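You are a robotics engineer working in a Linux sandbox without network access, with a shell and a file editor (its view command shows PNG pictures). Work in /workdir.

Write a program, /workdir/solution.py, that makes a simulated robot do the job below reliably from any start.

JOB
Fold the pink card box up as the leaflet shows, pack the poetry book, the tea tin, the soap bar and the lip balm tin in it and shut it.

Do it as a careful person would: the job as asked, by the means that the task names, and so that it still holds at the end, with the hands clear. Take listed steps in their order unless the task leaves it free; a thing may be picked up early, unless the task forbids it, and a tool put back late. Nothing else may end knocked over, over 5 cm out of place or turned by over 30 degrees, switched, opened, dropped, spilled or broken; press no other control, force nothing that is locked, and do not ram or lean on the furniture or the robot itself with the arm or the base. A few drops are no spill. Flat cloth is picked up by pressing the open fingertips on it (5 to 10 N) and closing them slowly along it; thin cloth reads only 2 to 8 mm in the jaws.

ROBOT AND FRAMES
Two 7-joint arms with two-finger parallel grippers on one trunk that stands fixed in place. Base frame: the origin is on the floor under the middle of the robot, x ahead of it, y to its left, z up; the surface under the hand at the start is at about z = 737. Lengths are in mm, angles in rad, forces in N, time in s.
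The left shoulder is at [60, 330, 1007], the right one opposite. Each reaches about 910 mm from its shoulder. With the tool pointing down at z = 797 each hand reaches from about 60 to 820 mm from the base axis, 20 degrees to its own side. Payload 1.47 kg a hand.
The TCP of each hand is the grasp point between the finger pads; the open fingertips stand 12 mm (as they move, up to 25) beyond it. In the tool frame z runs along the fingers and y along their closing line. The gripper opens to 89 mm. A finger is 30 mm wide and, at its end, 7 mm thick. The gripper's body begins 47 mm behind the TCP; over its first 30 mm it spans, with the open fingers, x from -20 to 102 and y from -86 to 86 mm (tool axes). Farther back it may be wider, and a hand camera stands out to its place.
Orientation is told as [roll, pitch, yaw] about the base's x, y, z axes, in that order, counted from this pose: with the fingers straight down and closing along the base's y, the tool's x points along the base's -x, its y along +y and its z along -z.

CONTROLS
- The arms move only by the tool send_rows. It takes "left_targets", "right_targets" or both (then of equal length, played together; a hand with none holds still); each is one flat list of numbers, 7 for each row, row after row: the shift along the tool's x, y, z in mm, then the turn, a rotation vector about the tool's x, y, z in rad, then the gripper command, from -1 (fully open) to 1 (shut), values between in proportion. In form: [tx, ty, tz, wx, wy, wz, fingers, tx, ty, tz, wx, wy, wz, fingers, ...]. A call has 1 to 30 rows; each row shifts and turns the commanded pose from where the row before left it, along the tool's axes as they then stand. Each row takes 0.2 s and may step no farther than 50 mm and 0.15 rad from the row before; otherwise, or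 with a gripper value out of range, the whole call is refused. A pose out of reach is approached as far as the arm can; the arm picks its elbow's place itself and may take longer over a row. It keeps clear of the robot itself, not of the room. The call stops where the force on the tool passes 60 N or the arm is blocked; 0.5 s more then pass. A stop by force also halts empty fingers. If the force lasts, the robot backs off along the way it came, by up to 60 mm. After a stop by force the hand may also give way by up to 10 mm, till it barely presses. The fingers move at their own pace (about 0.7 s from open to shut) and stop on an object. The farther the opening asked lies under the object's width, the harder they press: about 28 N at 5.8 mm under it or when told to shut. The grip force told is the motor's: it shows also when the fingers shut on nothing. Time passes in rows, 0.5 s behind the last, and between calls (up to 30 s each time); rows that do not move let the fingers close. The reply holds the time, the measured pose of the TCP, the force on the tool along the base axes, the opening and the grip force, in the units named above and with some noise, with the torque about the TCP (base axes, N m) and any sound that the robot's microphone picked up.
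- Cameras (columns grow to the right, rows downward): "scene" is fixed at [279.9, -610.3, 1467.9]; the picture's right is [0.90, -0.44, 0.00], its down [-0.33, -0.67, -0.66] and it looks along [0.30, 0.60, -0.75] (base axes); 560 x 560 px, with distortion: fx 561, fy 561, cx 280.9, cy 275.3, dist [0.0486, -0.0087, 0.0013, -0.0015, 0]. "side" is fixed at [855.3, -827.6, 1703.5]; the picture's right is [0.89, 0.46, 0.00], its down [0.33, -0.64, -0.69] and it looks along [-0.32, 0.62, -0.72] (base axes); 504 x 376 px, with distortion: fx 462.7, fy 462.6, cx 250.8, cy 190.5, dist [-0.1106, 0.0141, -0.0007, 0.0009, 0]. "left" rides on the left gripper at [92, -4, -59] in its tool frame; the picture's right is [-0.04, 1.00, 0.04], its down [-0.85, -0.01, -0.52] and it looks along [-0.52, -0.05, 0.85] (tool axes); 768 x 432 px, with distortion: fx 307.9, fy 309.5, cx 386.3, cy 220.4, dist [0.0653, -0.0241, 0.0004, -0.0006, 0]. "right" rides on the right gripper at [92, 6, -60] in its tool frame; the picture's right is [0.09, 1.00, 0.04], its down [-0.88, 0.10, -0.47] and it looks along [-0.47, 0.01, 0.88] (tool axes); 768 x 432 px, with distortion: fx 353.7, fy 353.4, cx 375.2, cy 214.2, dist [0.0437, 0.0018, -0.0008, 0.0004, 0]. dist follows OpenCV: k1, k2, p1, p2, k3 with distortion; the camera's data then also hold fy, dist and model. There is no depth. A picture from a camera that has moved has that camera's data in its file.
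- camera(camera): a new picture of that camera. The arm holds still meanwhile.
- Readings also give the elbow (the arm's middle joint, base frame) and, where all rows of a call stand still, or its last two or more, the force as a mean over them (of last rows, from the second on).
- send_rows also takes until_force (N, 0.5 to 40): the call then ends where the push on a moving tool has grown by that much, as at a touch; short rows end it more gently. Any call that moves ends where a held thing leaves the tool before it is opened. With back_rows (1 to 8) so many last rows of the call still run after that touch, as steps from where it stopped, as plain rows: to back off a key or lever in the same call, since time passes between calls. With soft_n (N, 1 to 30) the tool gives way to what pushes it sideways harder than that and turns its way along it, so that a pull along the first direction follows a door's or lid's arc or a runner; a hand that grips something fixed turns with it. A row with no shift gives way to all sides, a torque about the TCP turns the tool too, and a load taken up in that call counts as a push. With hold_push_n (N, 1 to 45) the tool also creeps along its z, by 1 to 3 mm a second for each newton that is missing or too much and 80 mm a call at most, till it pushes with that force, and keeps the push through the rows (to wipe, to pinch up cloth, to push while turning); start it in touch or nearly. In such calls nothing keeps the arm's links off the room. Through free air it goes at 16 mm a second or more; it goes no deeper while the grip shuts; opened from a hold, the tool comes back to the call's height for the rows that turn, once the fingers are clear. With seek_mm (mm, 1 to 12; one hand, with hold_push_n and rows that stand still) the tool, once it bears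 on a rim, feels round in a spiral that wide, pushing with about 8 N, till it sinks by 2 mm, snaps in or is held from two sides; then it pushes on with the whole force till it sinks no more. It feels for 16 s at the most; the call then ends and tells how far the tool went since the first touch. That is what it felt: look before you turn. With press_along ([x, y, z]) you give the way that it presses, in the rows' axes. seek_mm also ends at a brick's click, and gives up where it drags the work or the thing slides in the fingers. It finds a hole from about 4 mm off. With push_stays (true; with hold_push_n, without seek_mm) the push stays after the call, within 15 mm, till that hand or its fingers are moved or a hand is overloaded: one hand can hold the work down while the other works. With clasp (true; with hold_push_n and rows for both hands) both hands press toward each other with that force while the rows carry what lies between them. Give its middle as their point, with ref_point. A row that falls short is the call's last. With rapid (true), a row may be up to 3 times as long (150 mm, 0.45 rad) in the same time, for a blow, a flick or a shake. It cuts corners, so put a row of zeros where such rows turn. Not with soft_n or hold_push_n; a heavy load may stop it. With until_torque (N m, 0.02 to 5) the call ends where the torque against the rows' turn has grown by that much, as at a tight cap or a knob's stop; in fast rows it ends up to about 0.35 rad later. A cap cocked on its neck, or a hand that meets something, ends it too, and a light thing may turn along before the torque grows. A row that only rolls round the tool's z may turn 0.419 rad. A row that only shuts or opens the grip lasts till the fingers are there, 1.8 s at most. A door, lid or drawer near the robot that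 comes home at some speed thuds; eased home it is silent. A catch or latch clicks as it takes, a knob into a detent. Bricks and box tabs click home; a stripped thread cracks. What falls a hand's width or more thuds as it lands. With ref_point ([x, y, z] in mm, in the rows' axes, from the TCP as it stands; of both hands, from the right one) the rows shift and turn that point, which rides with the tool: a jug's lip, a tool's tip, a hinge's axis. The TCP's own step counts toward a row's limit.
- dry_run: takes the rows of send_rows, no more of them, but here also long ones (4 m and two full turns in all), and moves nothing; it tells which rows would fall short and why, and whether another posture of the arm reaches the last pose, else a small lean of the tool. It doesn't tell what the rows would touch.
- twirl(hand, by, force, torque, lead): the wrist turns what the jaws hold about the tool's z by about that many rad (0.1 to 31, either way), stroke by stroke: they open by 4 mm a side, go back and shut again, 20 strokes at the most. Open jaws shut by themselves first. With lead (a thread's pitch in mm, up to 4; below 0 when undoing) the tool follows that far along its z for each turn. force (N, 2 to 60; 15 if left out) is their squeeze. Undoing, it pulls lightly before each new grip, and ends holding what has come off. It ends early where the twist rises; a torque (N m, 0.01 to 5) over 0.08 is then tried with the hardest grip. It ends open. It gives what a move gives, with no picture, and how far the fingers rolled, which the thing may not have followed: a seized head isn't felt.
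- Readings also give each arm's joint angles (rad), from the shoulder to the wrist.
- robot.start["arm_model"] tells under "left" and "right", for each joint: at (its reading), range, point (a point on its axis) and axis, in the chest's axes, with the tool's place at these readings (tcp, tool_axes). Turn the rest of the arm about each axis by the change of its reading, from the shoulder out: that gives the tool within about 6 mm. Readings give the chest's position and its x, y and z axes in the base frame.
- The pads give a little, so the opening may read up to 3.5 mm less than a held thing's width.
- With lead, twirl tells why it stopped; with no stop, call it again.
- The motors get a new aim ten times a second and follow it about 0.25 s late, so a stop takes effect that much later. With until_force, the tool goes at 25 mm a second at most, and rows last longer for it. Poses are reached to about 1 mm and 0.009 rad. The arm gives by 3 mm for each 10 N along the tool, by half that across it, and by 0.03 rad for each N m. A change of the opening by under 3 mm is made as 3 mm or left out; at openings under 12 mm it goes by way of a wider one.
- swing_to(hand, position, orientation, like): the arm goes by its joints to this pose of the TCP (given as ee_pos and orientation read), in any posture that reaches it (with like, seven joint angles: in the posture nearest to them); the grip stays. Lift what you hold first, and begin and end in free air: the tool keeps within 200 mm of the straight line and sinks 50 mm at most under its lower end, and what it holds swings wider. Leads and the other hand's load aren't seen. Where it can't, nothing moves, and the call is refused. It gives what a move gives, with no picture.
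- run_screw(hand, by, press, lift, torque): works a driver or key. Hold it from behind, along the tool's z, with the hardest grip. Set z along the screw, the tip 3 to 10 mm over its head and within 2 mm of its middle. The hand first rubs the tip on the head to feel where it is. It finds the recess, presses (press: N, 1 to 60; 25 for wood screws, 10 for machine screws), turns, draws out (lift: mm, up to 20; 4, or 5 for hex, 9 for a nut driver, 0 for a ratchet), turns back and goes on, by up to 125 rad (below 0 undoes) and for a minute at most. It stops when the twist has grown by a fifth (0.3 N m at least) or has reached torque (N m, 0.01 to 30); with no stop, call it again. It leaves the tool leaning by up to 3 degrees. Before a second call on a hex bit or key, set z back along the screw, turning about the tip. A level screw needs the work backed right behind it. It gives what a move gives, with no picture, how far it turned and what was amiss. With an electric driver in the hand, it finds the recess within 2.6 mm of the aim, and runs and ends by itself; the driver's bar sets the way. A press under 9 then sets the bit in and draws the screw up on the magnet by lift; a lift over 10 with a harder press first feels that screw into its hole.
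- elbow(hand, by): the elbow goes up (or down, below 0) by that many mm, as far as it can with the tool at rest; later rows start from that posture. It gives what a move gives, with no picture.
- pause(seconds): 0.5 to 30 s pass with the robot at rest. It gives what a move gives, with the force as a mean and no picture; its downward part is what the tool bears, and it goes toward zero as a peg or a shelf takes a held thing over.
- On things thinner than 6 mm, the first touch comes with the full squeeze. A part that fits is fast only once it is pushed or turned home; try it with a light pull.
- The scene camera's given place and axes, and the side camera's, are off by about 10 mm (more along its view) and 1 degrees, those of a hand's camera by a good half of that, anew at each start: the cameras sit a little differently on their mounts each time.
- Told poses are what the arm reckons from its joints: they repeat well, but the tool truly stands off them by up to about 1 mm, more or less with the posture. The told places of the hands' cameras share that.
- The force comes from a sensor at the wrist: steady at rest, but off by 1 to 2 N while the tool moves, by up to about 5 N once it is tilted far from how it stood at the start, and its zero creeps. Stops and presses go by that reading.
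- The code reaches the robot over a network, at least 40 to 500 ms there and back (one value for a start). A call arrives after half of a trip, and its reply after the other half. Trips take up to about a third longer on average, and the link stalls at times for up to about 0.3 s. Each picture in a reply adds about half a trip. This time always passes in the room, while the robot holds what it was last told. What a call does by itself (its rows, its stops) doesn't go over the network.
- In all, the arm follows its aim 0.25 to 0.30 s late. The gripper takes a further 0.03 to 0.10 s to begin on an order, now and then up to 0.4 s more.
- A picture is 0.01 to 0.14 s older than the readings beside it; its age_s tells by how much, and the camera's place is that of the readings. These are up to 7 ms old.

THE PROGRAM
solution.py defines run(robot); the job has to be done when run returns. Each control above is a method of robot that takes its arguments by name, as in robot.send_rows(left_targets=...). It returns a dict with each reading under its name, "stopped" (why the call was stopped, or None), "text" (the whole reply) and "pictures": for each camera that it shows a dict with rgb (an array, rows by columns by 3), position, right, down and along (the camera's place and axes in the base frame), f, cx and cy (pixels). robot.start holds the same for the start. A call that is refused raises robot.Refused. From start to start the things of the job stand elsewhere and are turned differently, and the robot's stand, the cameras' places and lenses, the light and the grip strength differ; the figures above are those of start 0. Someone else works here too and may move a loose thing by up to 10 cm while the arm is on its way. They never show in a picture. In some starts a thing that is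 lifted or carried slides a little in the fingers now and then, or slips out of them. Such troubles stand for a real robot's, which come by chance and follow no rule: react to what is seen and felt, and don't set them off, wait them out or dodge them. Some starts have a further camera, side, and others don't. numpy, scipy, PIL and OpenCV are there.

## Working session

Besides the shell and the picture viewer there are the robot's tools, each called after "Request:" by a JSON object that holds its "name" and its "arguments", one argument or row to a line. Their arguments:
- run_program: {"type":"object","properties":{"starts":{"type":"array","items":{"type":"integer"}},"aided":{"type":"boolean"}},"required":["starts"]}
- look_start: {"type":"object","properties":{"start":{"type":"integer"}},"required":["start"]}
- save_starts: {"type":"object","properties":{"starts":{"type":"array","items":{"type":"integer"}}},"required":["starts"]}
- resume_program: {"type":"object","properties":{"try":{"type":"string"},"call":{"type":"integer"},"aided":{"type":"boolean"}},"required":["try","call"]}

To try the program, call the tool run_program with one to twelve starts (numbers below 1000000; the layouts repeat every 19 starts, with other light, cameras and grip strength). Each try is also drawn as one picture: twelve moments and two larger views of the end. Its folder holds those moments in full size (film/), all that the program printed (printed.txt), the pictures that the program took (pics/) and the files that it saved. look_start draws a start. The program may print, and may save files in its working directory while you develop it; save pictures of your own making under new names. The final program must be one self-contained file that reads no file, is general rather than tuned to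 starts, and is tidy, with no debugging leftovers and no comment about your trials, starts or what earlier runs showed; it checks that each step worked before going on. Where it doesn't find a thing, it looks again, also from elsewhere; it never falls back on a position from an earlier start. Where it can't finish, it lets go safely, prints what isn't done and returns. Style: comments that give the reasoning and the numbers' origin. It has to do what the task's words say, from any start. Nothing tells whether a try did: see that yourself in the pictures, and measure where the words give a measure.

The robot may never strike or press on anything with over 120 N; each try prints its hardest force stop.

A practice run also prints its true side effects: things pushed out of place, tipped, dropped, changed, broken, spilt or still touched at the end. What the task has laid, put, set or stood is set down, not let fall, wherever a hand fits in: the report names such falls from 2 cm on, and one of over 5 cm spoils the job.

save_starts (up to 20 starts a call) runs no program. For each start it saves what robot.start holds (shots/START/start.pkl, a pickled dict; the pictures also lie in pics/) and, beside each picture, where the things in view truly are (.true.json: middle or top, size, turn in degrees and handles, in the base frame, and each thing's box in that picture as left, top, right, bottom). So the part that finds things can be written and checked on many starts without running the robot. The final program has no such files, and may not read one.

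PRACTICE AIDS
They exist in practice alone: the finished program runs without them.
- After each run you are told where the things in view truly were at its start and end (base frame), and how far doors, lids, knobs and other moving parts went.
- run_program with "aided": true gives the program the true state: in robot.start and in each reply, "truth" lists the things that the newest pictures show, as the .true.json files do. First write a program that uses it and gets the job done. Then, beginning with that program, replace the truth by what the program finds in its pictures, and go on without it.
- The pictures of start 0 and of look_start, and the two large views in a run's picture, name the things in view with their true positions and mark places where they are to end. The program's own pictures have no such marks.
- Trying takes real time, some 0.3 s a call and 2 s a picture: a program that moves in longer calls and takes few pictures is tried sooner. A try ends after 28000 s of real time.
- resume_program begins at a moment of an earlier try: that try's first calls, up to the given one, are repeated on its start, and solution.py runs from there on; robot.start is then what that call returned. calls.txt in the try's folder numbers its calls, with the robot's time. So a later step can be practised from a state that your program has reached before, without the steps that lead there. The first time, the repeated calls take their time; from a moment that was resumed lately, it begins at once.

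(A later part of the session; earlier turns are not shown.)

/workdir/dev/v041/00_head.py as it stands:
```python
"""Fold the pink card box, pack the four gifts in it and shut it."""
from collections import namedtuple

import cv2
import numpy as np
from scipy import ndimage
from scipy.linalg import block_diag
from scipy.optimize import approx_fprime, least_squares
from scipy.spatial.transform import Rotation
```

```bash
cd /workdir && python dev/sum.py 051
```

```text
# 051_start1058 Gave up, as the inner wall does not lie against the front wall. Not done: roll the inner wall in, fold the back wall up, fold the right wing, fold the left wing, fold the flap, set the box on its floor, pack the soap bar, pack the tea tin, pack the poetry book, pack the lip balm tin, shut the lid
   [39] seen v04 0.75 err[1.3 0.9] 0.1
== [85] 164s fold the left side up
   [103] seen v13 0.78 err[1. 1.2] -0.9 left front ear=-25/-31 left back ear=-22/-32
== [167] 355s fold the front wall up
   [173] TEXT stopped in row 4 (left hand): the held thing left the tool
== [184] 393s roll the inner wall in
   [198] ROCKED r tip[ 58.6 -48.4 10.3] F[-0.6 2.8 3. ] w23.2 IW=68 WT=92 box[-0.4 -3.7 1.8] -87 0
   [199] ROCKED r tip[ 58.7 -49.9 12.8] F[0.8 0. 9.6] w20.8 IW=74 WT=88 box[-0.4 -3.7 1.8] -87 0
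   [200] ROCKED r tip[ 58.6 -50.4 13.1] F[ 0.5 -2. 10.6] w20.0 IW=79 WT=84 box[-0.4 -3.7 1.8] -87 0
   [201] ROCKED r tip[ 58.5 -50.6 12.5] F[ 0.6 -3.4 10.8] w19.2 IW=84 WT=82 box[-0.4 -3.7 1.8] -87 0
   TROUBLE the inner wall does not lie against the front wall
   WRONG ['front wall', 'wall top', 'inner wall']
   [226] ROCKED r tip[ 60.5 -51.4 10.1] F[0. 0.8 3.3] w30.4 box[-1.5 1.2 1.8] -86 0
   [227] ROCKED r tip[ 60.1 -51.8 10. ] F[0.2 0.8 3.7] w30.0 IW=57 WT=68 box[-1.5 1.2 1.8] -86 0
   [228] ROCKED r tip[ 60.1 -52.2 9.8] F[-0.1 0.6 4. ] w30.0 FW=32 box[-1.5 1.2 1.8] -86 0
   [229] ROCKED r tip[ 59.9 -51.3 9.7] F[-1. 0.7 3.2] w30.0 box[-1.5 1.2 1.8] -86 0
   [230] TEXT stopped in row 3 (right hand): the held thing left the tool
   [232] TEXT stopped in row 3 (right hand): the held thing left the tool
   TROUBLE the inner wall does not lie against the front wall
   WRONG ['front wall', 'wall top', 'inner wall']
   [256] TEXT stopped in row 1 (right hand): the held thing left the tool
   [258] ROCKED r tip[ 58.5 -51.2 9.9] F[-1.8 0.9 4.5] w33.2 FW=33 box[-1.3 1.4 1.8] -86 0
   [259] ROCKED r tip[ 59.7 -51.7 9.7] F[-2.2 0.4 5.5] w33.2 box[-1.3 1.4 1.8] -86 0
   [260] ROCKED r tip[ 60.3 -52. 9.4] F[-0.7 0.8 4.1] w33.2 box[-1.3 1.4 1.8] -86 0
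   [261] ROCKED r tip[ 60.3 -51.9 9.4] F[-1.1 0.9 4. ] w33.2 box[-1.3 1.4 1.8] -86 0
   [263] TEXT stopped in row 4 (right hand): the held thing left the tool
   TROUBLE the inner wall does not lie against the front wall
   WRONG ['front wall', 'wall top', 'inner wall']
   STATE BW=0 FW=39 IW=47 LBE=86 LFE=87 LLW=0 LS=91 L=-0 LF=0 RBE=86 RFE=81 RLW=0 RS=86 WT=57
   elbows 2.0
# 051_start1059 Gave up, as the box does not look as it should. Not done: shut the lid
== [37] 73s fold the left side up
   [61] seen v06 0.79 err[ 1.4 -0.8] -0.4 left front ear=-23/-32 left back ear=-22/-32 left side=85/90
== [153] 346s roll the inner wall in
   [167] ROCKED r tip[ 61. -50.1 10.9] F[0.3 1.5 2.6] w19.2 IW=84 WT=81 box[ 0.4 -2.3 1.8] -89 0
   [168] ROCKED r tip[ 60.9 -50.9 11.3] F[0.7 0.4 4.7] w18.0 IW=89 WT=78 box[ 0.4 -2.3 1.8] -89 0
   [169] ROCKED r tip[ 60.6 -51.9 10.3] F[ 0.1 -0.5 3.2] w15.6 IW=98 WT=73 box[-0.6 -2.3 1.8] -89 0
   [170] ROCKED r tip[ 60.6 -52.2 9.6] F[-1. -2.3 3.7] w14.4 IW=102 WT=71 box[-0.6 -2.3 1.8] -89 0
   TROUBLE the inner wall does not lie against the front wall
== [178] 399s fold the back wall up
   TWISTED left [-1.888, 0.316, 2.302, 2.29, -0.267, 1.077, 2.173]
   TWISTED now left [0.096, -0.536, -0.003, 2.231, 0.002, 1.445, 0.087]
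== [323] 709s pack the poetry book
   [337] POOR v35 0.44 err[-19.9 -26. ] 2.3 front wall=94/43 wall top=91/57 inner wall=88/59
== [353] 772s pack the lip balm tin
   TWISTED right [2.99, -0.155, -2.257, 2.203, -0.155, 0.845, -0.77]
   TWISTED now right [0.084, -0.536, 0.003, 2.231, 0.003, 1.449, 0.091]
   [370] POOR v39 0.44 err[-15.1 -31.2] 1.0 front wall=98/41 wall top=91/56 inner wall=88/59
== [382] 830s shut the lid
   [415] seen v42 0.76 err[ 0.7 -38.2] -0.2 right back ear=93/88 front wall=97/25 wall top=91/57 inner wall=88/59 flap=88/37 back wall=-6/52 lid=90/52
   WRONG ['back wall']
   TROUBLE the card is not where the hand presses
   [432] POOR v43 0.55 err[ -0.5 -40.6] 0.1 right back ear=93/82 front wall=100/30 wall top=91/57 inner wall=88/59 flap=21/37 back wall=-12/38 lid=64/38
   [435] POOR v44 0.57 err[-53.2 17.5] -89.6 right back ear=93/82 front wall=97/30 wall top=91/57 inner wall=88/59 flap=105/37 back wall=-31/38 lid=61/38
   [438] POOR v45 0.53 err[ 0.2 26.7] -178.9 right back ear=93/82 front wall=97/30 wall top=91/57 inner wall=88/59 flap=103/37 back wall=21/38 lid=91/38
   [442] POOR v46 0.64 err[ 1.8 -33.3] 0.6 right back ear=93/82 front wall=98/30 wall top=91/57 inner wall=88/59 tray=6/0 flap=-12/37 back wall=-0/38 lid=63/38
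   STATE BW=38 FW=30 IW=59 LBE=86 LFE=87 LLW=93 LS=90 L=38 LF=37 RBE=82 RFE=87 RLW=93 RS=88 WT=57
   elbows 6.0
# 051_start1060 The box is folded, packed and shut.
== [55] 116s fold the left side up
   [73] seen v07 0.71 err[0.9 1.7] -0.3 left back ear=-22/-30
== [73] 164s fold the right side up
   [95] seen v09 0.79 err[-0.6 0.7] 0.4
== [143] 331s fold the front wall up
   [149] TEXT stopped in row 3 (left hand): the held thing left the tool
== [360] 815s shut the lid
   STATE BW=87 FW=89 IW=84 LBE=89 LFE=90 LLW=92 LS=90 L=93 LF=87 RBE=89 RFE=90 RLW=91 RS=91 WT=95
   elbows 1.0
# 051_start1061 The box is folded, packed and shut.
== [135] 298s roll the inner wall in
   [147] ROCKED l tip[-58.8 -53.6 9.2] F[ 0.6 -2.5 1.1] w10.4 IW=109 WT=70 box[ 1. -2.5 0.7] -92 0
== [286] 620s pack the poetry book
   pick poetry book left 124 0 [677.9 283.4]
   pick poetry book left 302 0 [728.1 234. ]
   pick poetry book left 121 0 [729.3 230.9]
   [340] lowered 17.8 l tip[20.5 6.6 24.5] F[ 0.2 0.5 -0.4] w62.4 box[ 4.8 -3.9 0.7] -92 0
   pick poetry book right 86 0 [ 408. -210.]
   [357] seen v40 0.73 err[-0.2 3.2] 1.3 front wall=83/89 wall top=101/92 left wing=79/93
== [389] 805s shut the lid
   STATE BW=87 FW=89 IW=87 LBE=89 LFE=90 LLW=92 LS=90 L=91 LF=88 RBE=89 RFE=90 RLW=92 RS=90 WT=92
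   elbows 1.0
# 051_start1062 Gave up, as the inner wall does not lie against the front wall. Not done: roll the inner wall in, fold the back wall up, fold the right wing, fold the left wing, fold the flap, set the box on its floor, pack the soap bar, pack the tea tin, pack the poetry book, pack the lip balm tin, shut the lid
== [48] 94s fold the left side up
   [66] POOR v08 0.69 err[-0.5 1. ] -0.2
== [152] 335s roll the inner wall in
   WRONG ['front wall', 'wall top', 'inner wall']
   TWISTED left [-2.531, 0.225, 2.913, 2.299, -0.056, 1.068, 2.025]
   TWISTED now left [0.075, -0.532, 0.016, 2.227, 0.014, 1.45, 0.087]
   [201] ROCKED r tip[ 59.8 -51.2 11.5] F[0.1 0.5 5.4] w33.6 FW=37 RFE=84 box[-0.1 1.1 0.3] -86 0
   [202] ROCKED r tip[ 59.7 -51.5 11.2] F[0.2 0.8 5.4] w33.6 IW=81 WT=45 box[-0.1 1.1 0.3] -86 0
   [203] ROCKED r tip[ 59.8 -51.7 10.7] F[-0.8 0.4 4. ] w33.6 box[-0.1 1.1 0.3] -86 0
   [204] ROCKED r tip[ 59.9 -51.8 10.6] F[-0.4 0.9 3.5] w33.6 IW=83 box[-0.1 1.1 0.3] -86 0
   [206] TEXT stopped in row 3 (right hand): the held thing left the tool
   TROUBLE the inner wall does not lie against the front wall
   WRONG ['front wall', 'wall top', 'inner wall']
   TWISTED left [-1.974, 0.361, 2.414, 2.335, -0.267, 1.096, 2.222]
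   TWISTED now left [0.218, -0.534, -0.086, 2.225, -0.052, 1.45, 0.154]
   [240] ROCKED r tip[ 60.4 -51.3 10.2] F[0.9 2.1 4.1] w33.1 FW=39 box[-0.3 -0.8 0.3] -87 0
   [241] ROCKED r tip[ 60.6 -52.1 10.1] F[0.4 0.9 3.4] w33.1 IW=80 box[-0.3 -0.8 0.3] -87 0
   [242] ROCKED r tip[ 60.6 -51.8 9.5] F[-1.2 0.7 3.1] w33.1 LFE=88 WT=45 box[-0.3 -0.8 0.3] -87 0
   [243] ROCKED r tip[ 61.1 -52.4 8.5] F[ 0.4 -0.1 1.3] w30.0 RFE=84 WT=43 box[-0.3 -0.8 0.3] -87 0
   [244] TEXT stopped in row 2 (right hand): the held thing left the tool
   TROUBLE the inner wall does not lie against the front wall
   WRONG ['front wall', 'wall top', 'inner wall']
   STATE BW=0 FW=43 IW=65 LBE=86 LFE=88 LLW=0 LS=89 L=-0 LF=0 RBE=85 RFE=85 RLW=0 RS=88 WT=37
   elbows 6.0
# 051_start1063 The box is folded, packed and shut.
   [24] lowered 6.5 l tip[ 272.4 -144.1 10.4] F[-0.3 -0. 1. ] w37.4 box[-0.3 -0.7 1.9] 156 0
== [77] 139s fold the left side up
   [95] POOR v11 0.65 err[0.4 1.6] -0.2 left front ear=-25/-34 left back ear=-22/-34
== [102] 193s fold the right side up
   [107] POOR v13 0.64 err[-0.4 0.1] 0.2 left front ear=-24/-34 left back ear=-25/-34 left side=82/91
   [117] POOR v15 0.63 err[-0.2 -0.6] 0.4 left front ear=-26/-34 left side=81/91
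   TROUBLE the box does not stay where it is
   WRONG ['right side']
== [192] 398s fold the front wall up
   [196] TEXT stopped in row 4 (left hand): the held thing left the tool
== [207] 434s roll the inner wall in
   [219] ROCKED r tip[ 59.1 -52.3 9. ] F[-1.8 -2.8 1.8] w14.3 IW=101 WT=72 box[ 0.1 -2.9 1.9] -85 0
   [220] ROCKED r tip[ 59.4 -54.3 8.9] F[-1.3 -4.5 3.5] w9.4 FW=90 IW=109 box[ 0.1 -2.9 1.9] -84 0
== [338] 718s pack the tea tin
   [356] lowered 3.2 r tip[-23.1 3.5 10.1] F[ 0.4 -1.2 0.9] w57.7 box[-0.1 -1.4 1.9] -84 0
== [360] 755s pack the poetry book
   [374] POOR v46 0.62 err[-4.6 4.2] -1.4
   [382] TEXT heard: thud | stopped in row 8 (left hand): the held thing left the tool
   fly miss {'left': 17.0}
   [384] LOST l tip[-200.4 -20.2 302.8] F[0. 0.2 0.2] w0.0 box[ 0.3 -0.9 1.9] -84 0
   pick poetry book left 410 0 [282.5 311.7]
   pick poetry book left 269 0 [373.2 308.1]
   [404] POOR v51 0.60 err[-4.3 3.5] -0.3
   [414] lowered 3.5 l tip[19.7 3.5 10.3] F[-0.4 0.2 0.7] w56.7 box[-0.2 -1.3 1.9] -84 0
== [418] 860s pack the lip balm tin
   pick lip balm tin left 376 0 [339.2 378.7]
   pick lip balm tin left 357 0 [369.1 313.1]
== [452] 910s shut the lid
   STATE BW=87 FW=89 IW=90 LBE=89 LFE=90 LLW=91 LS=90 L=93 LF=86 RBE=89 RFE=90 RLW=93 RS=90 WT=88
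   elbows 5.0
```

```bash
cd /workdir && wc -l src/*.py && cat src/00_head.py src/10_motion.py
```

```text
   12 src/00_head.py
  259 src/10_motion.py
   81 src/20_shape.py
  300 src/30_vision.py
  221 src/35_bench.py
  340 src/40_fold.py
  223 src/50_carry.py
  137 src/60_place.py
   78 src/70_run.py
 1651 total
"""Fold the pink card box, pack the four gifts in it and shut it."""
from collections import namedtuple
from contextlib import suppress
from itertools import product

import cv2
import numpy as np
from scipy import ndimage
from scipy.linalg import block_diag
from scipy.optimize import approx_fprime, least_squares
from scipy.spatial.transform import Rotation

# ----------------------------------------------------------------------------
# Geometry and motion
# ----------------------------------------------------------------------------

HANDS = ('left', 'right')
OPEN = 88.7                          # widest opening of a gripper
TOOL_DOWN = np.diag([-1., 1., -1.])  # the tool's axes at orientation [0, 0, 0]
SHOULDER = {'left': np.array([60, 330, 1007]), 'right': np.array([60, -330, 1007])}
# From the arm model: the wrist's centre lies 247 mm behind the TCP and 76 mm off the
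# tool's axis, and 636 mm from the shoulder with the arm stretched.
WRIST_BACK, WRIST_ASIDE, STRETCHED = 247, 76, 636
EASY_POSTURE = np.array([.3, -.3, 0, 2.1, 0, 1.3, .3])  # either arm's joints, elbow up and tool down
# The arm is a spring. Besides the give that is told for the tool, each joint gives
# (rad for each N m, fitted to the gap between commanded and measured poses under load).
JOINT_GIVE = np.array([.6, 1, 1.4, 1.25, 2.2, 1.5, 0]) * 1e-3

Pose = namedtuple('Pose', 'pos rot width')


class Unfinished(Exception):
    """A step could not be made to work."""


def sind(deg):
    return np.sin(np.radians(deg))


def cosd(deg):
    return np.cos(np.radians(deg))


def wrap(deg, period=360):
    return (deg + period / 2) % period - period / 2


def unit(deg):
    return np.array([cosd(deg), sind(deg)])


def bearing(vec):
    return np.degrees(np.arctan2(vec[1], vec[0]))


def turn(vec_deg):
    return Rotation.from_rotvec(np.radians(vec_deg)).as_matrix()


def tip_length(width):
    """Fingertips beyond the TCP: they swing on 55 mm links, 12 mm open to 25 mm shut."""
    return np.sqrt(55 ** 2 - (width / 2 - 8.9) ** 2) - 30.04


def raised(pose, by):
    return pose._replace(pos=pose.pos + [0, 0, by])


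def spare_reach(hand, pose):
    x, y, z = (SHOULDER[hand] - pose.pos) @ pose.rot
    return STRETCHED - np.hypot(np.hypot(x, y) - WRIST_ASIDE, z + WRIST_BACK)


def within_reach(hand, pose):
    """The pose, drawn toward the shoulder if the arm would be nearly stretched."""
    lacking = max(8 - spare_reach(hand, pose), 0)
    homeward = unit(bearing(SHOULDER[hand] - pose.pos))
    return pose._replace(pos=pose.pos + [*lacking * homeward, 0])


class Frame:
    """Axes (u, v, h) on the table top: u at `yaw` degrees, h upward."""

    def __init__(self, origin, yaw):
        self.origin = np.array(origin, float)
        self.yaw = float(wrap(yaw))
        self.axes = turn([0, 0, yaw])

    def base(self, local):
        return self.origin + np.asarray(local, float) @ self.axes.T

    def local(self, point):
        return (np.asarray(point, float) - self.origin) @ self.axes

    def pose(self, tip, heading=90, lean=(0, 0), width=0, pad=None):
        """The tool pose that puts the fingertips at `tip`.

        heading: where the hand's camera stands out to, in degrees from u.
        lean: degrees by which the hand's top leans toward u and toward v.
        pad: if given, `tip` means the inner edge of the finger on that side.
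        """
        rot = turn([-lean[1], lean[0], 0]) @ turn([0, 0, heading - 180]) @ TOOL_DOWN
        side = 0 if pad is None else np.sign(rot[:2, 1] @ pad) * width / 2
        tcp = np.asarray(tip, float) - rot @ [0, side, tip_length(width)]
        return Pose(self.base(tcp), self.axes @ rot, width)


class Arms:
    """Moves the hands through absolute poses.

    Rows are relative to the commanded pose, which is never told, so it is kept
    here and set from the readings after a stop and whenever a hand is free.
    """

    def __init__(self, robot):
        self.robot = robot
        self.reply = robot.start
        self.model = robot.start.get('arm_model')
        self.model = self.model or dbg.model  #D
        if 'left_ee_pos' not in self.reply: self.reply = robot.pause(seconds=.5)  #D
        self.aim = {hand: self.measured(hand) for hand in HANDS}

    def measured(self, hand):
        rot = Rotation.from_euler('xyz', self.reply[hand + '_orientation']).as_matrix()
        return Pose(np.array(self.reply[hand + '_ee_pos'], float), rot @ TOOL_DOWN,
                    self.reply[hand + '_width'])

    def tip(self, hand):
        pos, rot, width = self.measured(hand)
        return pos + rot[:, 2] * tip_length(width)

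    def force(self, hand):
        return np.array(self.reply[hand + '_ft_force'], float)

    def resync(self, hand):
        self.aim[hand] = self.measured(hand)._replace(width=self.aim[hand].width)

    def miss(self, hand, pose):
        """How far the hand is from `pose`, in mm; a turn counts at a 100 mm radius."""
        now = self.measured(hand)
        angle = Rotation.from_matrix(now.rot.T @ pose.rot).magnitude()
        return max(np.linalg.norm(now.pos - pose.pos), 100 * angle)

    def _jacobian(self, hand):
        """Shift (m) and turn of the TCP for a turn of each joint, as the arm stands."""
        model = self.model[hand]
        tcp = self.measured(hand).pos - self.reply['chest position']
        angles = np.subtract(self.reply[hand + '_joint angles'], model['at'])
        rot, shift, columns = np.eye(3), np.zeros(3), []
        for axis, point, angle in zip(model['axis'], model['point'], angles):
            axis, point = rot @ axis, rot @ point + shift
            columns.append([*np.cross(axis, tcp - point) / 1000, *axis])
            spin = turn(axis * np.degrees(angle))
            rot, shift = spin @ rot, spin @ (shift - point) + point
        return np.transpose(columns)

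    def braced(self, hand, pose, force):
        """The pose to command so that the hand stands at `pose` with `force` on its tips."""
        along = pose.rot[:, 2]
        torque = np.cross(along * tip_length(pose.width), force) / 1000
        jacobian = self._jacobian(hand)
        give = jacobian @ (JOINT_GIVE * (jacobian.T @ [*force, *torque]))
        shift = 1000 * give[:3] + .18 * force + .08 * along * (along @ force)
        twist = give[3:] + .03 * torque
        return Pose(pose.pos - shift, turn(-np.degrees(twist)) @ pose.rot, pose.width)

    def wait(self, seconds):
        self.reply = self.robot.pause(seconds=seconds)

    def _sample(self, paths, step, spin):
        """Cut the paths into rows, so that the hands reach their waypoints together."""
        paths = {hand: [path] if isinstance(path, Pose) else list(path)
                 for hand, path in paths.items()}
        chains = {hand: [self.aim[hand]] for hand in paths}
        for k in range(max(map(len, paths.values()))):
            legs, count = {}, 1
            for hand, path in paths.items():
                a, b = chains[hand][-1], path[min(k, len(path) - 1)]
                swing = Rotation.from_matrix(a.rot.T @ b.rot).as_rotvec(degrees=True)
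                legs[hand] = a, b, swing
                count = max(count, np.linalg.norm(b.pos - a.pos) / step,
                            np.linalg.norm(swing) / spin)
            shares = np.linspace(0, 1, int(np.ceil(count)) + 1)[1:]
            for hand, (a, b, swing) in legs.items():
                chains[hand] += [Pose(a.pos + f * (b.pos - a.pos), a.rot @ turn(f * swing), b.width)
                                 for f in shares]
        return {hand: chain[1:] for hand, chain in chains.items()}

    def _rows(self, hand, poses):
        rows, a = [], self.aim[hand]
        for b in poses:
            rows += [*(a.rot.T @ (b.pos - a.pos)),
                     *Rotation.from_matrix(a.rot.T @ b.rot).as_rotvec(),
                     1 - 2 * np.clip(b.width / OPEN, 0, 1)]
            a = b
        return [float(x) for x in rows]

    def move(self, paths, step=40, spin=7.5, settle=0, **options):
        """Go through {hand: poses} at `step` mm and `spin` degrees a row; False if stopped."""
        chains = {hand: chain + chain[-1:] * settle
                  for hand, chain in self._sample(paths, step, spin).items()}
        for first in range(0, len(next(iter(chains.values()))), 30):
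            part = {hand: chain[first:first + 30] for hand, chain in chains.items()}
            targets = {hand + '_targets': self._rows(hand, poses) for hand, poses in part.items()}
            self.reply = self.robot.send_rows(**targets, **options)
            for hand, poses in part.items():
                self.aim[hand] = poses[-1]
            if self.reply['stopped']:
                for hand in HANDS:
                    self.resync(hand)
                return False
            if 'out of reach' in self.reply['text']:
                for hand in part:
                    self.resync(hand)
                return False
        return True

    def _swing(self, hand, goal):
        """Waypoints to `goal` that roll the way round that joint 7 has room for."""
        pos, rot, _ = self.aim[hand]
        sign = 1 if hand == 'left' else -1
        axis = np.cross(rot[:, 2], goal.rot[:, 2])
        sine = max(np.linalg.norm(axis), 1e-9)
        tilt = axis / sine * np.degrees(np.arctan2(sine, rot[:, 2] @ goal.rot[:, 2]))
        roll = Rotation.from_matrix((turn(tilt) @ rot).T @ goal.rot).as_rotvec(degrees=True)[2]

        def azimuth(p, r):
            return bearing(p - WRIST_BACK * r[:, 2] - SHOULDER[hand])

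        joint = (np.degrees(self.reply[hand + '_joint angles'][6])
                 - sign * (azimuth(goal.pos, goal.rot) - azimuth(pos, rot)))
        roll = min((roll, roll + 360, roll - 360), key=lambda a: abs(joint - sign * a))
        return [Pose(pos + f * (goal.pos - pos), turn(f * tilt) @ rot @ turn([0, 0, f * roll]),
                     goal.width) for f in (.25, .5, .75, 1)]

    def _raise_elbow(self, hand):
        """Left to itself, the elbow sags aside till it meets the trunk or joint 7 runs out."""
        pos, rot, _ = self.measured(hand)
        aside = unit(bearing(pos - WRIST_BACK * rot[:, 2] - SHOULDER[hand]) + 90)
        if abs((self.reply[hand + '_elbow'] - SHOULDER[hand])[:2] @ aside) > 130:
            dbg.elbow(self, hand, aside)  #D
            self.reply = self.robot.elbow(hand=hand, by=250)
            dbg.elbow(self, hand, aside)  #D

    def twisted(self, hand):
        """Whether shoulder or wrist have flipped over, which costs the arm much of its reach."""
        return np.abs(self.reply[hand + '_joint angles'] - EASY_POSTURE)[:6].max() > 1.75

    def untwist(self, hand):
        pos, rot, _ = self.measured(hand)
        orientation = Rotation.from_matrix(rot @ TOOL_DOWN).as_euler('xyz')
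        self.reply = self.robot.swing_to(hand=hand, position=pos.tolist(),
                                         orientation=orientation.tolist(), like=EASY_POSTURE.tolist())
        self.resync(hand)

    def fly(self, goals, step=40):
        """Go through free air to {hand: pose}; False if a hand does not get there."""
        for allowed in 1.5, 2, 3:
            self.move({hand: self._swing(hand, goal) if self.miss(hand, goal) > 100 else goal
                       for hand, goal in goals.items()}, step, settle=1)
            for hand in goals:
                self._raise_elbow(hand)
            goals = {hand: goal for hand, goal in goals.items() if self.miss(hand, goal) > allowed}
            if not goals:
                return True
            dbg.log('  fly miss', {h: round(float(self.miss(h, g)), 1) for h, g in goals.items()})  #D
            self.wait(.5)
            for hand in goals:
                self.resync(hand)
        return False
```

```bash
cd /workdir && cat src/20_shape.py src/35_bench.py
```

```text
# ----------------------------------------------------------------------------
# The box's shape
# ----------------------------------------------------------------------------

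# The box's frame: u to its right, v toward the lid, h up, from the floor's middle on
# the table. The sizes are measured on the flat blank; creases lie in the middle of
# the card's thickness.
CARD = 3
SIDE_U, WALL_V, EAR_V, WALL = 106.5, 54.2, 51, 43
WING_U, WING_V, WING = 102, 158.5, 35
LID, FLAP_V, FLAP = 98.4, 195.4, 35
MIDDLE_V = 42  # the middle of the whole blank
SIGN = {'left': -1, 'right': 1}  # the side of the box, along u, that a hand works on
OTHER = {'left': 'right', 'right': 'left'}
OUTWARD = {'left': 180, 'right': 0}


def cut_panels():
    """name: (the panel that it hangs on, outline anticlockwise from its crease's one end)."""
    def mirrored(half):
        return [(-u, v) for u, v in half[::-1]]

    panels = {}
    for name, parent, half in (
            ('floor', None, [(SIDE_U, -WALL_V), (SIDE_U, WALL_V)]),
            ('front wall', 'floor', [(-108, -WALL_V), (-108, -97)]),
            ('wall top', 'front wall', [(-104.5, -97), (-104.5, -104)]),
            ('inner wall', 'wall top', [(-104.5, -104), (-101.5, -146), (-76, -146),
                                        (-72, -149), (-46, -149), (-42, -146)]),
            ('back wall', 'floor', [(108, WALL_V), (108, 97)]),
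            ('lid', 'back wall', [(WING_U, 97), (WING_U, FLAP_V)]),
            ('flap', 'lid', [(97, FLAP_V), (86, FLAP_V + FLAP)])):
        panels[name] = parent, half + mirrored(half)
    for name, parent, outline in (
            ('side', 'floor', [(SIDE_U, -EAR_V), (149.7, -EAR_V), (149.7, EAR_V), (SIDE_U, EAR_V)]),
            ('front ear', '{} side', [(109, -EAR_V), (109, -107), (137.5, -107), (148, -85),
                                      (148, -EAR_V)]),
            ('back ear', '{} side', [(148, EAR_V), (148, 79), (137.5, 101), (109, 101),
                                     (109, EAR_V)]),
            ('wing', 'lid', [(WING_U, 101), (110, 102.5), (120, 114), (137, 141), (137, 175),
                             (WING_U, 188)])):
        panels['right ' + name] = parent.format('right'), outline
        panels['left ' + name] = parent.format('left'), mirrored(outline)
    return {name: (parent, np.array([(u, v, CARD / 2) for u, v in outline]))
            for name, (parent, outline) in panels.items()}


PANELS = cut_panels()


def centred(middle, yaw):
    """The frame of a blank that lies with its middle at `middle`."""
    return Frame(Frame(middle, yaw).base([0, -MIDDLE_V, 0]), yaw)


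def fold_up(bends):
    """Each panel's corners and normal, with the creases bent by {name: degrees}.

    Under 'tray', the back crease is bent with the lid, not the floor, on the table.
    """
    tray, crease = bends.get('tray', 0), np.array([0, WALL_V, CARD / 2])
    bends = {**bends, 'back wall': bends.get('back wall', 0) + tray}
    tipped = turn([-tray, 0, 0])
    placed = {None: (tipped, crease - tipped @ crease)}
    for name, (parent, corners) in PANELS.items():
        rot, shift = placed[parent]
        if name in bends:
            axis = corners[0] - corners[-1]
            spin = turn(axis / np.linalg.norm(axis) * bends[name])
            rot, shift = rot @ spin, shift + rot @ (corners[0] - spin @ corners[0])
        placed[name] = rot, shift
        yield corners @ rot.T + shift, rot[:, 2]


def faces(box, bends, eye):
    """The corners, in the base frame, of each panel's face that looks toward `eye`."""
    eye = box.local(eye)
    return [box.base(corners + CARD / 2 * normal * np.sign((eye - corners[0]) @ normal))
            for corners, normal in fold_up(bends)]


# ----------------------------------------------------------------------------
# The work place
# ----------------------------------------------------------------------------

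TABLE_GUESS = 740  # the table's height to within 15 mm, till it is felt
ROOM = Frame([0, 0, 0], -90)  # lies as the box is to lie: u to the right, v ahead
# Lookouts as (ahead, aside, the left camera's heading), mirrored for the right hand.
# The first three see the table from three sides, which shows up the cameras' errors.
LOOKOUTS = (270, 160, 270), (560, 160, 90), (480, 230, 180), (520, 420, 130), (330, 420, 60)
LOOKOUT_Z = 1050  # the fingertips pass 50 mm over the leaflet
PAD_OPENING = 32  # a finger is stiffest against a push on its pad when nearly shut


def under_camera(pose):
    heading = bearing(pose.rot[:, 0])
    return patch_of(rectangle(pose.pos[:2] + 90 * unit(heading), heading, (60, 60)))


class Bench:
    """What is known of the table, the box and the gifts, and the moves that all steps share."""

    def __init__(self, robot):
        self.robot, self.arms = robot, Arms(robot)
        self.cameras = {}
        self.table = Frame([0, 0, TABLE_GUESS], 0)
        self.top = self.clutter = None  # maps of the table top and of what stands about
        self.box, self.bends = None, {}
        self.gifts = {}        # those that are not packed yet
        self.taken = -SIDE_U   # how far along u the packed ones fill the box
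        self.pins = {}         # hand: (pose, force) while it holds the box down

    def picture(self, hand):
        return self.robot.camera(camera=hand)['pictures'][hand]

    def look(self, *hands):
        return [View(self.picture(hand), self.cameras[hand]) for hand in hands]

    def to_lookout(self, ahead, aside, heading):
        self.fly({'left': ROOM.pose([-aside, ahead, LOOKOUT_Z], heading),
                  'right': ROOM.pose([aside, ahead, LOOKOUT_Z], 180 - heading)})

    def survey(self):
        """Find the flat blank, calibrate the cameras on its outline, and map what is round it."""
        pictures = {hand: [] for hand in HANDS}
        for count, lookout in enumerate(2 * LOOKOUTS, 1):
            self.to_lookout(*lookout)
            pictures = {hand: pictures[hand][-2:] + [self.picture(hand)] for hand in HANDS}
            if count >= 3:
                self.cameras = {hand: Camera(pictures[hand]) for hand in HANDS}
                views = [View(p, self.cameras[hand]) for hand in HANDS for p in pictures[hand]]
                box = find_box(views, TABLE_GUESS, {})
                box, _, share = fit_box(views, box, {}, self.cameras.values())
                dbg.log('survey', round(share, 2))  #D
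                if share > .88:
                    break
        else:
            raise Unfinished('the flat box is nowhere to be seen')
        z = self.feel_height(box.origin) - CARD
        self.table = Frame([0, 0, z], 0)
        self.box, _, _ = fit_box(views, Frame([*box.origin[:2], z], box.yaw), {}, self.cameras.values())
        self.top, empty = map_table(views, self.box)
        for name in GIFTS:
            self.gifts[name] = find_gift(views, name, z) or self.seek(name)
        # Before the table's near edge there is free air, from the robot's stand on.
        air = (np.cumsum(self.top, axis=1) == 0) & (GRID[..., 0] > 175)
        self.clutter = grown(grown(~(empty | air | grown(self.gift_map(), 25 / CELL)), -2), 2)
        dbg.seen(self, views, 1)  #D

    def calibrate(self):
        """Calibrate the cameras again, from as near and as many sides as they are to work from."""
        views = []
        for aside, h, outward in (170, 210, 90), (150, 110, 0), (170, 170, -35):
            self.fly({hand: self.box.pose([k * aside, 10, h], 90 - k * outward, width=PAD_OPENING)
                      for hand, k in SIGN.items()})
            self.arms.wait(.5)
            views += self.look(*HANDS)
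        errors = {camera: camera.error for camera in self.cameras.values()}
        box, _, share = fit_box(views, self.box, {}, errors)
        dbg.log('calibrate', [(c.error - e).round(2).tolist() for c, e in errors.items()])  #D
        if share > .8:
            self.box = box
            dbg.seen(self, views, share)  #D
        else:
            dbg.seen(self, views, share, box)  #D
            for camera, error in errors.items():
                camera.error = error

    def feel_height(self, point):
        hand = 'left' if point[1] > 0 else 'right'
        near, deep = (ROOM.pose(ROOM.local(point + [0, 0, h]), OUTWARD[hand]) for h in (40, -30))
        self.fly({hand: near})
        if self.arms.move({hand: deep}, step=2, until_force=4):
            raise Unfinished('the table is not felt')
        height = self.arms.tip(hand)[2]
        self.fly({hand: raised(near, 100)})
        return height

    def seek(self, name):
        """Look for a gift all over the table."""
        self.withdraw(160)
        for lookout in LOOKOUTS[2:] + LOOKOUTS[:2]:
            self.to_lookout(*lookout)
            gift = find_gift(self.look(*HANDS), name, self.table.origin[2])
            if gift:
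                return gift
        raise Unfinished(f'the {name} is nowhere to be seen')

    def gift_map(self, but=None):
        return patch_of(*(rectangle(*gift) for name, gift in self.gifts.items() if name != but))

    def gifts_in(self, zone):
        return [name for name, gift in self.gifts.items() if zone[patch_of(rectangle(*gift))].any()]

    def strain(self, hand, pose):
        """A cost for coming near the end of the arm's reach, of joint 7's range, or to clutter."""
        spare, heading = spare_reach(hand, pose), bearing(pose.rot[:, 0])
        homeward = abs(wrap(heading - bearing(SHOULDER[hand] - pose.pos)))  # joint 7 ends at 0
        return (10000 * (spare < 10) - spare + 1000 * (homeward < 50) - homeward / 4
                + 400 * self.clutter[under_camera(pose)].mean())

    def locate(self, folded=()):
        """Find the box and the gifts anew. `folded`: the angles that creases should have got."""
        after = self.bends | dict(folded)
        z, box = self.table.origin[2], self.box
        for lookout in None, *LOOKOUTS[2::-1]:
            if lookout:
                self.withdraw(160)
                self.to_lookout(*lookout)
            views = self.look(*(hand for hand in HANDS if hand not in self.pins))
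            if lookout:
                box = find_box(views, z, after)
            box, bends, share = fit_box(views, *follow_box(views, box, self.bends, after))
            if share > .7:
                self.box, self.bends = box, bends
                self.gifts = {name: find_gift(views, name, z, gift) or gift
                              for name, gift in self.gifts.items()}
                dbg.seen(self, views, share)  #D
                return
            dbg.seen(self, views, share, box, bends)  #D
        raise Unfinished('the box does not look as it should')

    def lies_at(self, place):
        return (np.linalg.norm(place.local(self.box.origin)) < 5
                and abs(wrap(place.yaw - self.box.yaw)) < 2)

    def fly(self, goals, step=40):
        if not self.arms.fly({hand: within_reach(hand, pose) for hand, pose in goals.items()}, step):
            raise Unfinished('a hand does not reach its place')

    def work(self, hand, poses, loads=0, **options):
        """Move a hand through poses, braced for the loads (u, v, h) that it is to bear.

        A pinning hand is braced for the same loads the other way, as the table is
        too slippery to take them.
        """
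        arms = self.arms
        poses = [poses] if isinstance(poses, Pose) else poses
        loads = np.broadcast_to(loads, (len(poses), 3)) @ self.box.axes.T
        paths = {pinner: [arms.braced(pinner, pose, np.array([*-load[:2], press])) for load in loads]
                 for pinner, (pose, press) in self.pins.items()}
        paths[hand] = [arms.braced(hand, pose, load) for pose, load in zip(poses, loads)]
        for _ in range(4):
            if arms.move(paths, **options):
                return
            # Card springing off a finger is taken for a dropped thing: go on from there.
            if 'held thing' not in str(arms.reply['stopped']):
                break
            done = np.argmin([arms.miss(hand, pose) for pose in paths[hand]])
            paths = {name: path[done:] for name, path in paths.items()}
        dbg.show(self, 'STOP', *HANDS)  #D
        raise Unfinished(f"the {hand} hand was stopped: {arms.reply['stopped'] or 'out of reach'}")

    def press(self, hand, uv, heading, lean, force, top=CARD):
        """Come down slowly with the shut fingers on the box, at the height `top`, and stay."""
        rot = self.box.pose([0, 0, 0], heading, lean).rot
        low = top + 15 * abs(rot[2, 0]) + 7 * abs(rot[2, 1])  # a corner of the tips leads
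        near, touch = (self.box.pose([*uv, low + h], heading, lean) for h in (6, 0))
        if not self.arms.move({hand: near}, step=5, until_force=force / 2):
            raise Unfinished('something is in the way of the hand that presses')
        self.work(hand, [touch, touch], [[0, 0, 0], [0, 0, force]], step=3, settle=1)
        self.pins[hand] = touch, force
        dbg.show(self, 'press', hand)  #D
        if self.arms.force(hand)[2] < force / 2:
            raise Unfinished('the card is not where the hand presses')

    def pin(self, hand, uv, heading, lean, lookout):
        """Hold the blank down with one hand, and see from the other where it then lies."""
        for _ in range(3):
            if hand in self.pins and np.linalg.norm(self.box.local(self.arms.tip(hand))[:2] - uv) < 6:
                return
            self.withdraw()
            self.fly({hand: self.box.pose([*uv, 130], heading, lean), OTHER[hand]: lookout()})
            self.fly({hand: self.box.pose([*uv, WALL + 20], heading, lean)})
            self.press(hand, uv, heading, lean, 30)
            self.locate()
        raise Unfinished('the box does not stay where it is')

    def step_aside(self, hand):
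        """Both hands up and over the open lid, and this one out to its side."""
        self.withdraw(160)
        self.fly({hand: ROOM.pose([SIGN[hand] * 400, 330, LOOKOUT_Z - 50], OUTWARD[hand])})

    def straighten_arms(self):
        for hand in HANDS:
            if self.arms.twisted(hand):
                dbg.log('TWISTED', hand, self.arms.reply[hand + '_joint angles'])  #D
                self.step_aside(OTHER[hand])
                self.fly({hand: ROOM.pose([SIGN[hand] * 300, 380, LOOKOUT_Z])})
                self.arms.untwist(hand)
                dbg.log('TWISTED now', hand, self.arms.reply[hand + '_joint angles'])  #D

    def withdraw(self, height=130, hands=HANDS):
        """Take the load off pinning hands, then lift the hands straight up."""
        for hand in hands:
            if hand in self.pins:
                self.work(hand, self.pins.pop(hand)[0], step=6)
        rises = {hand: height - self.table.local(self.arms.tip(hand))[2] for hand in hands}
        if max(rises.values()) > 5:
            self.fly({hand: raised(self.arms.aim[hand], max(rise, 0)) for hand, rise in rises.items()})
```

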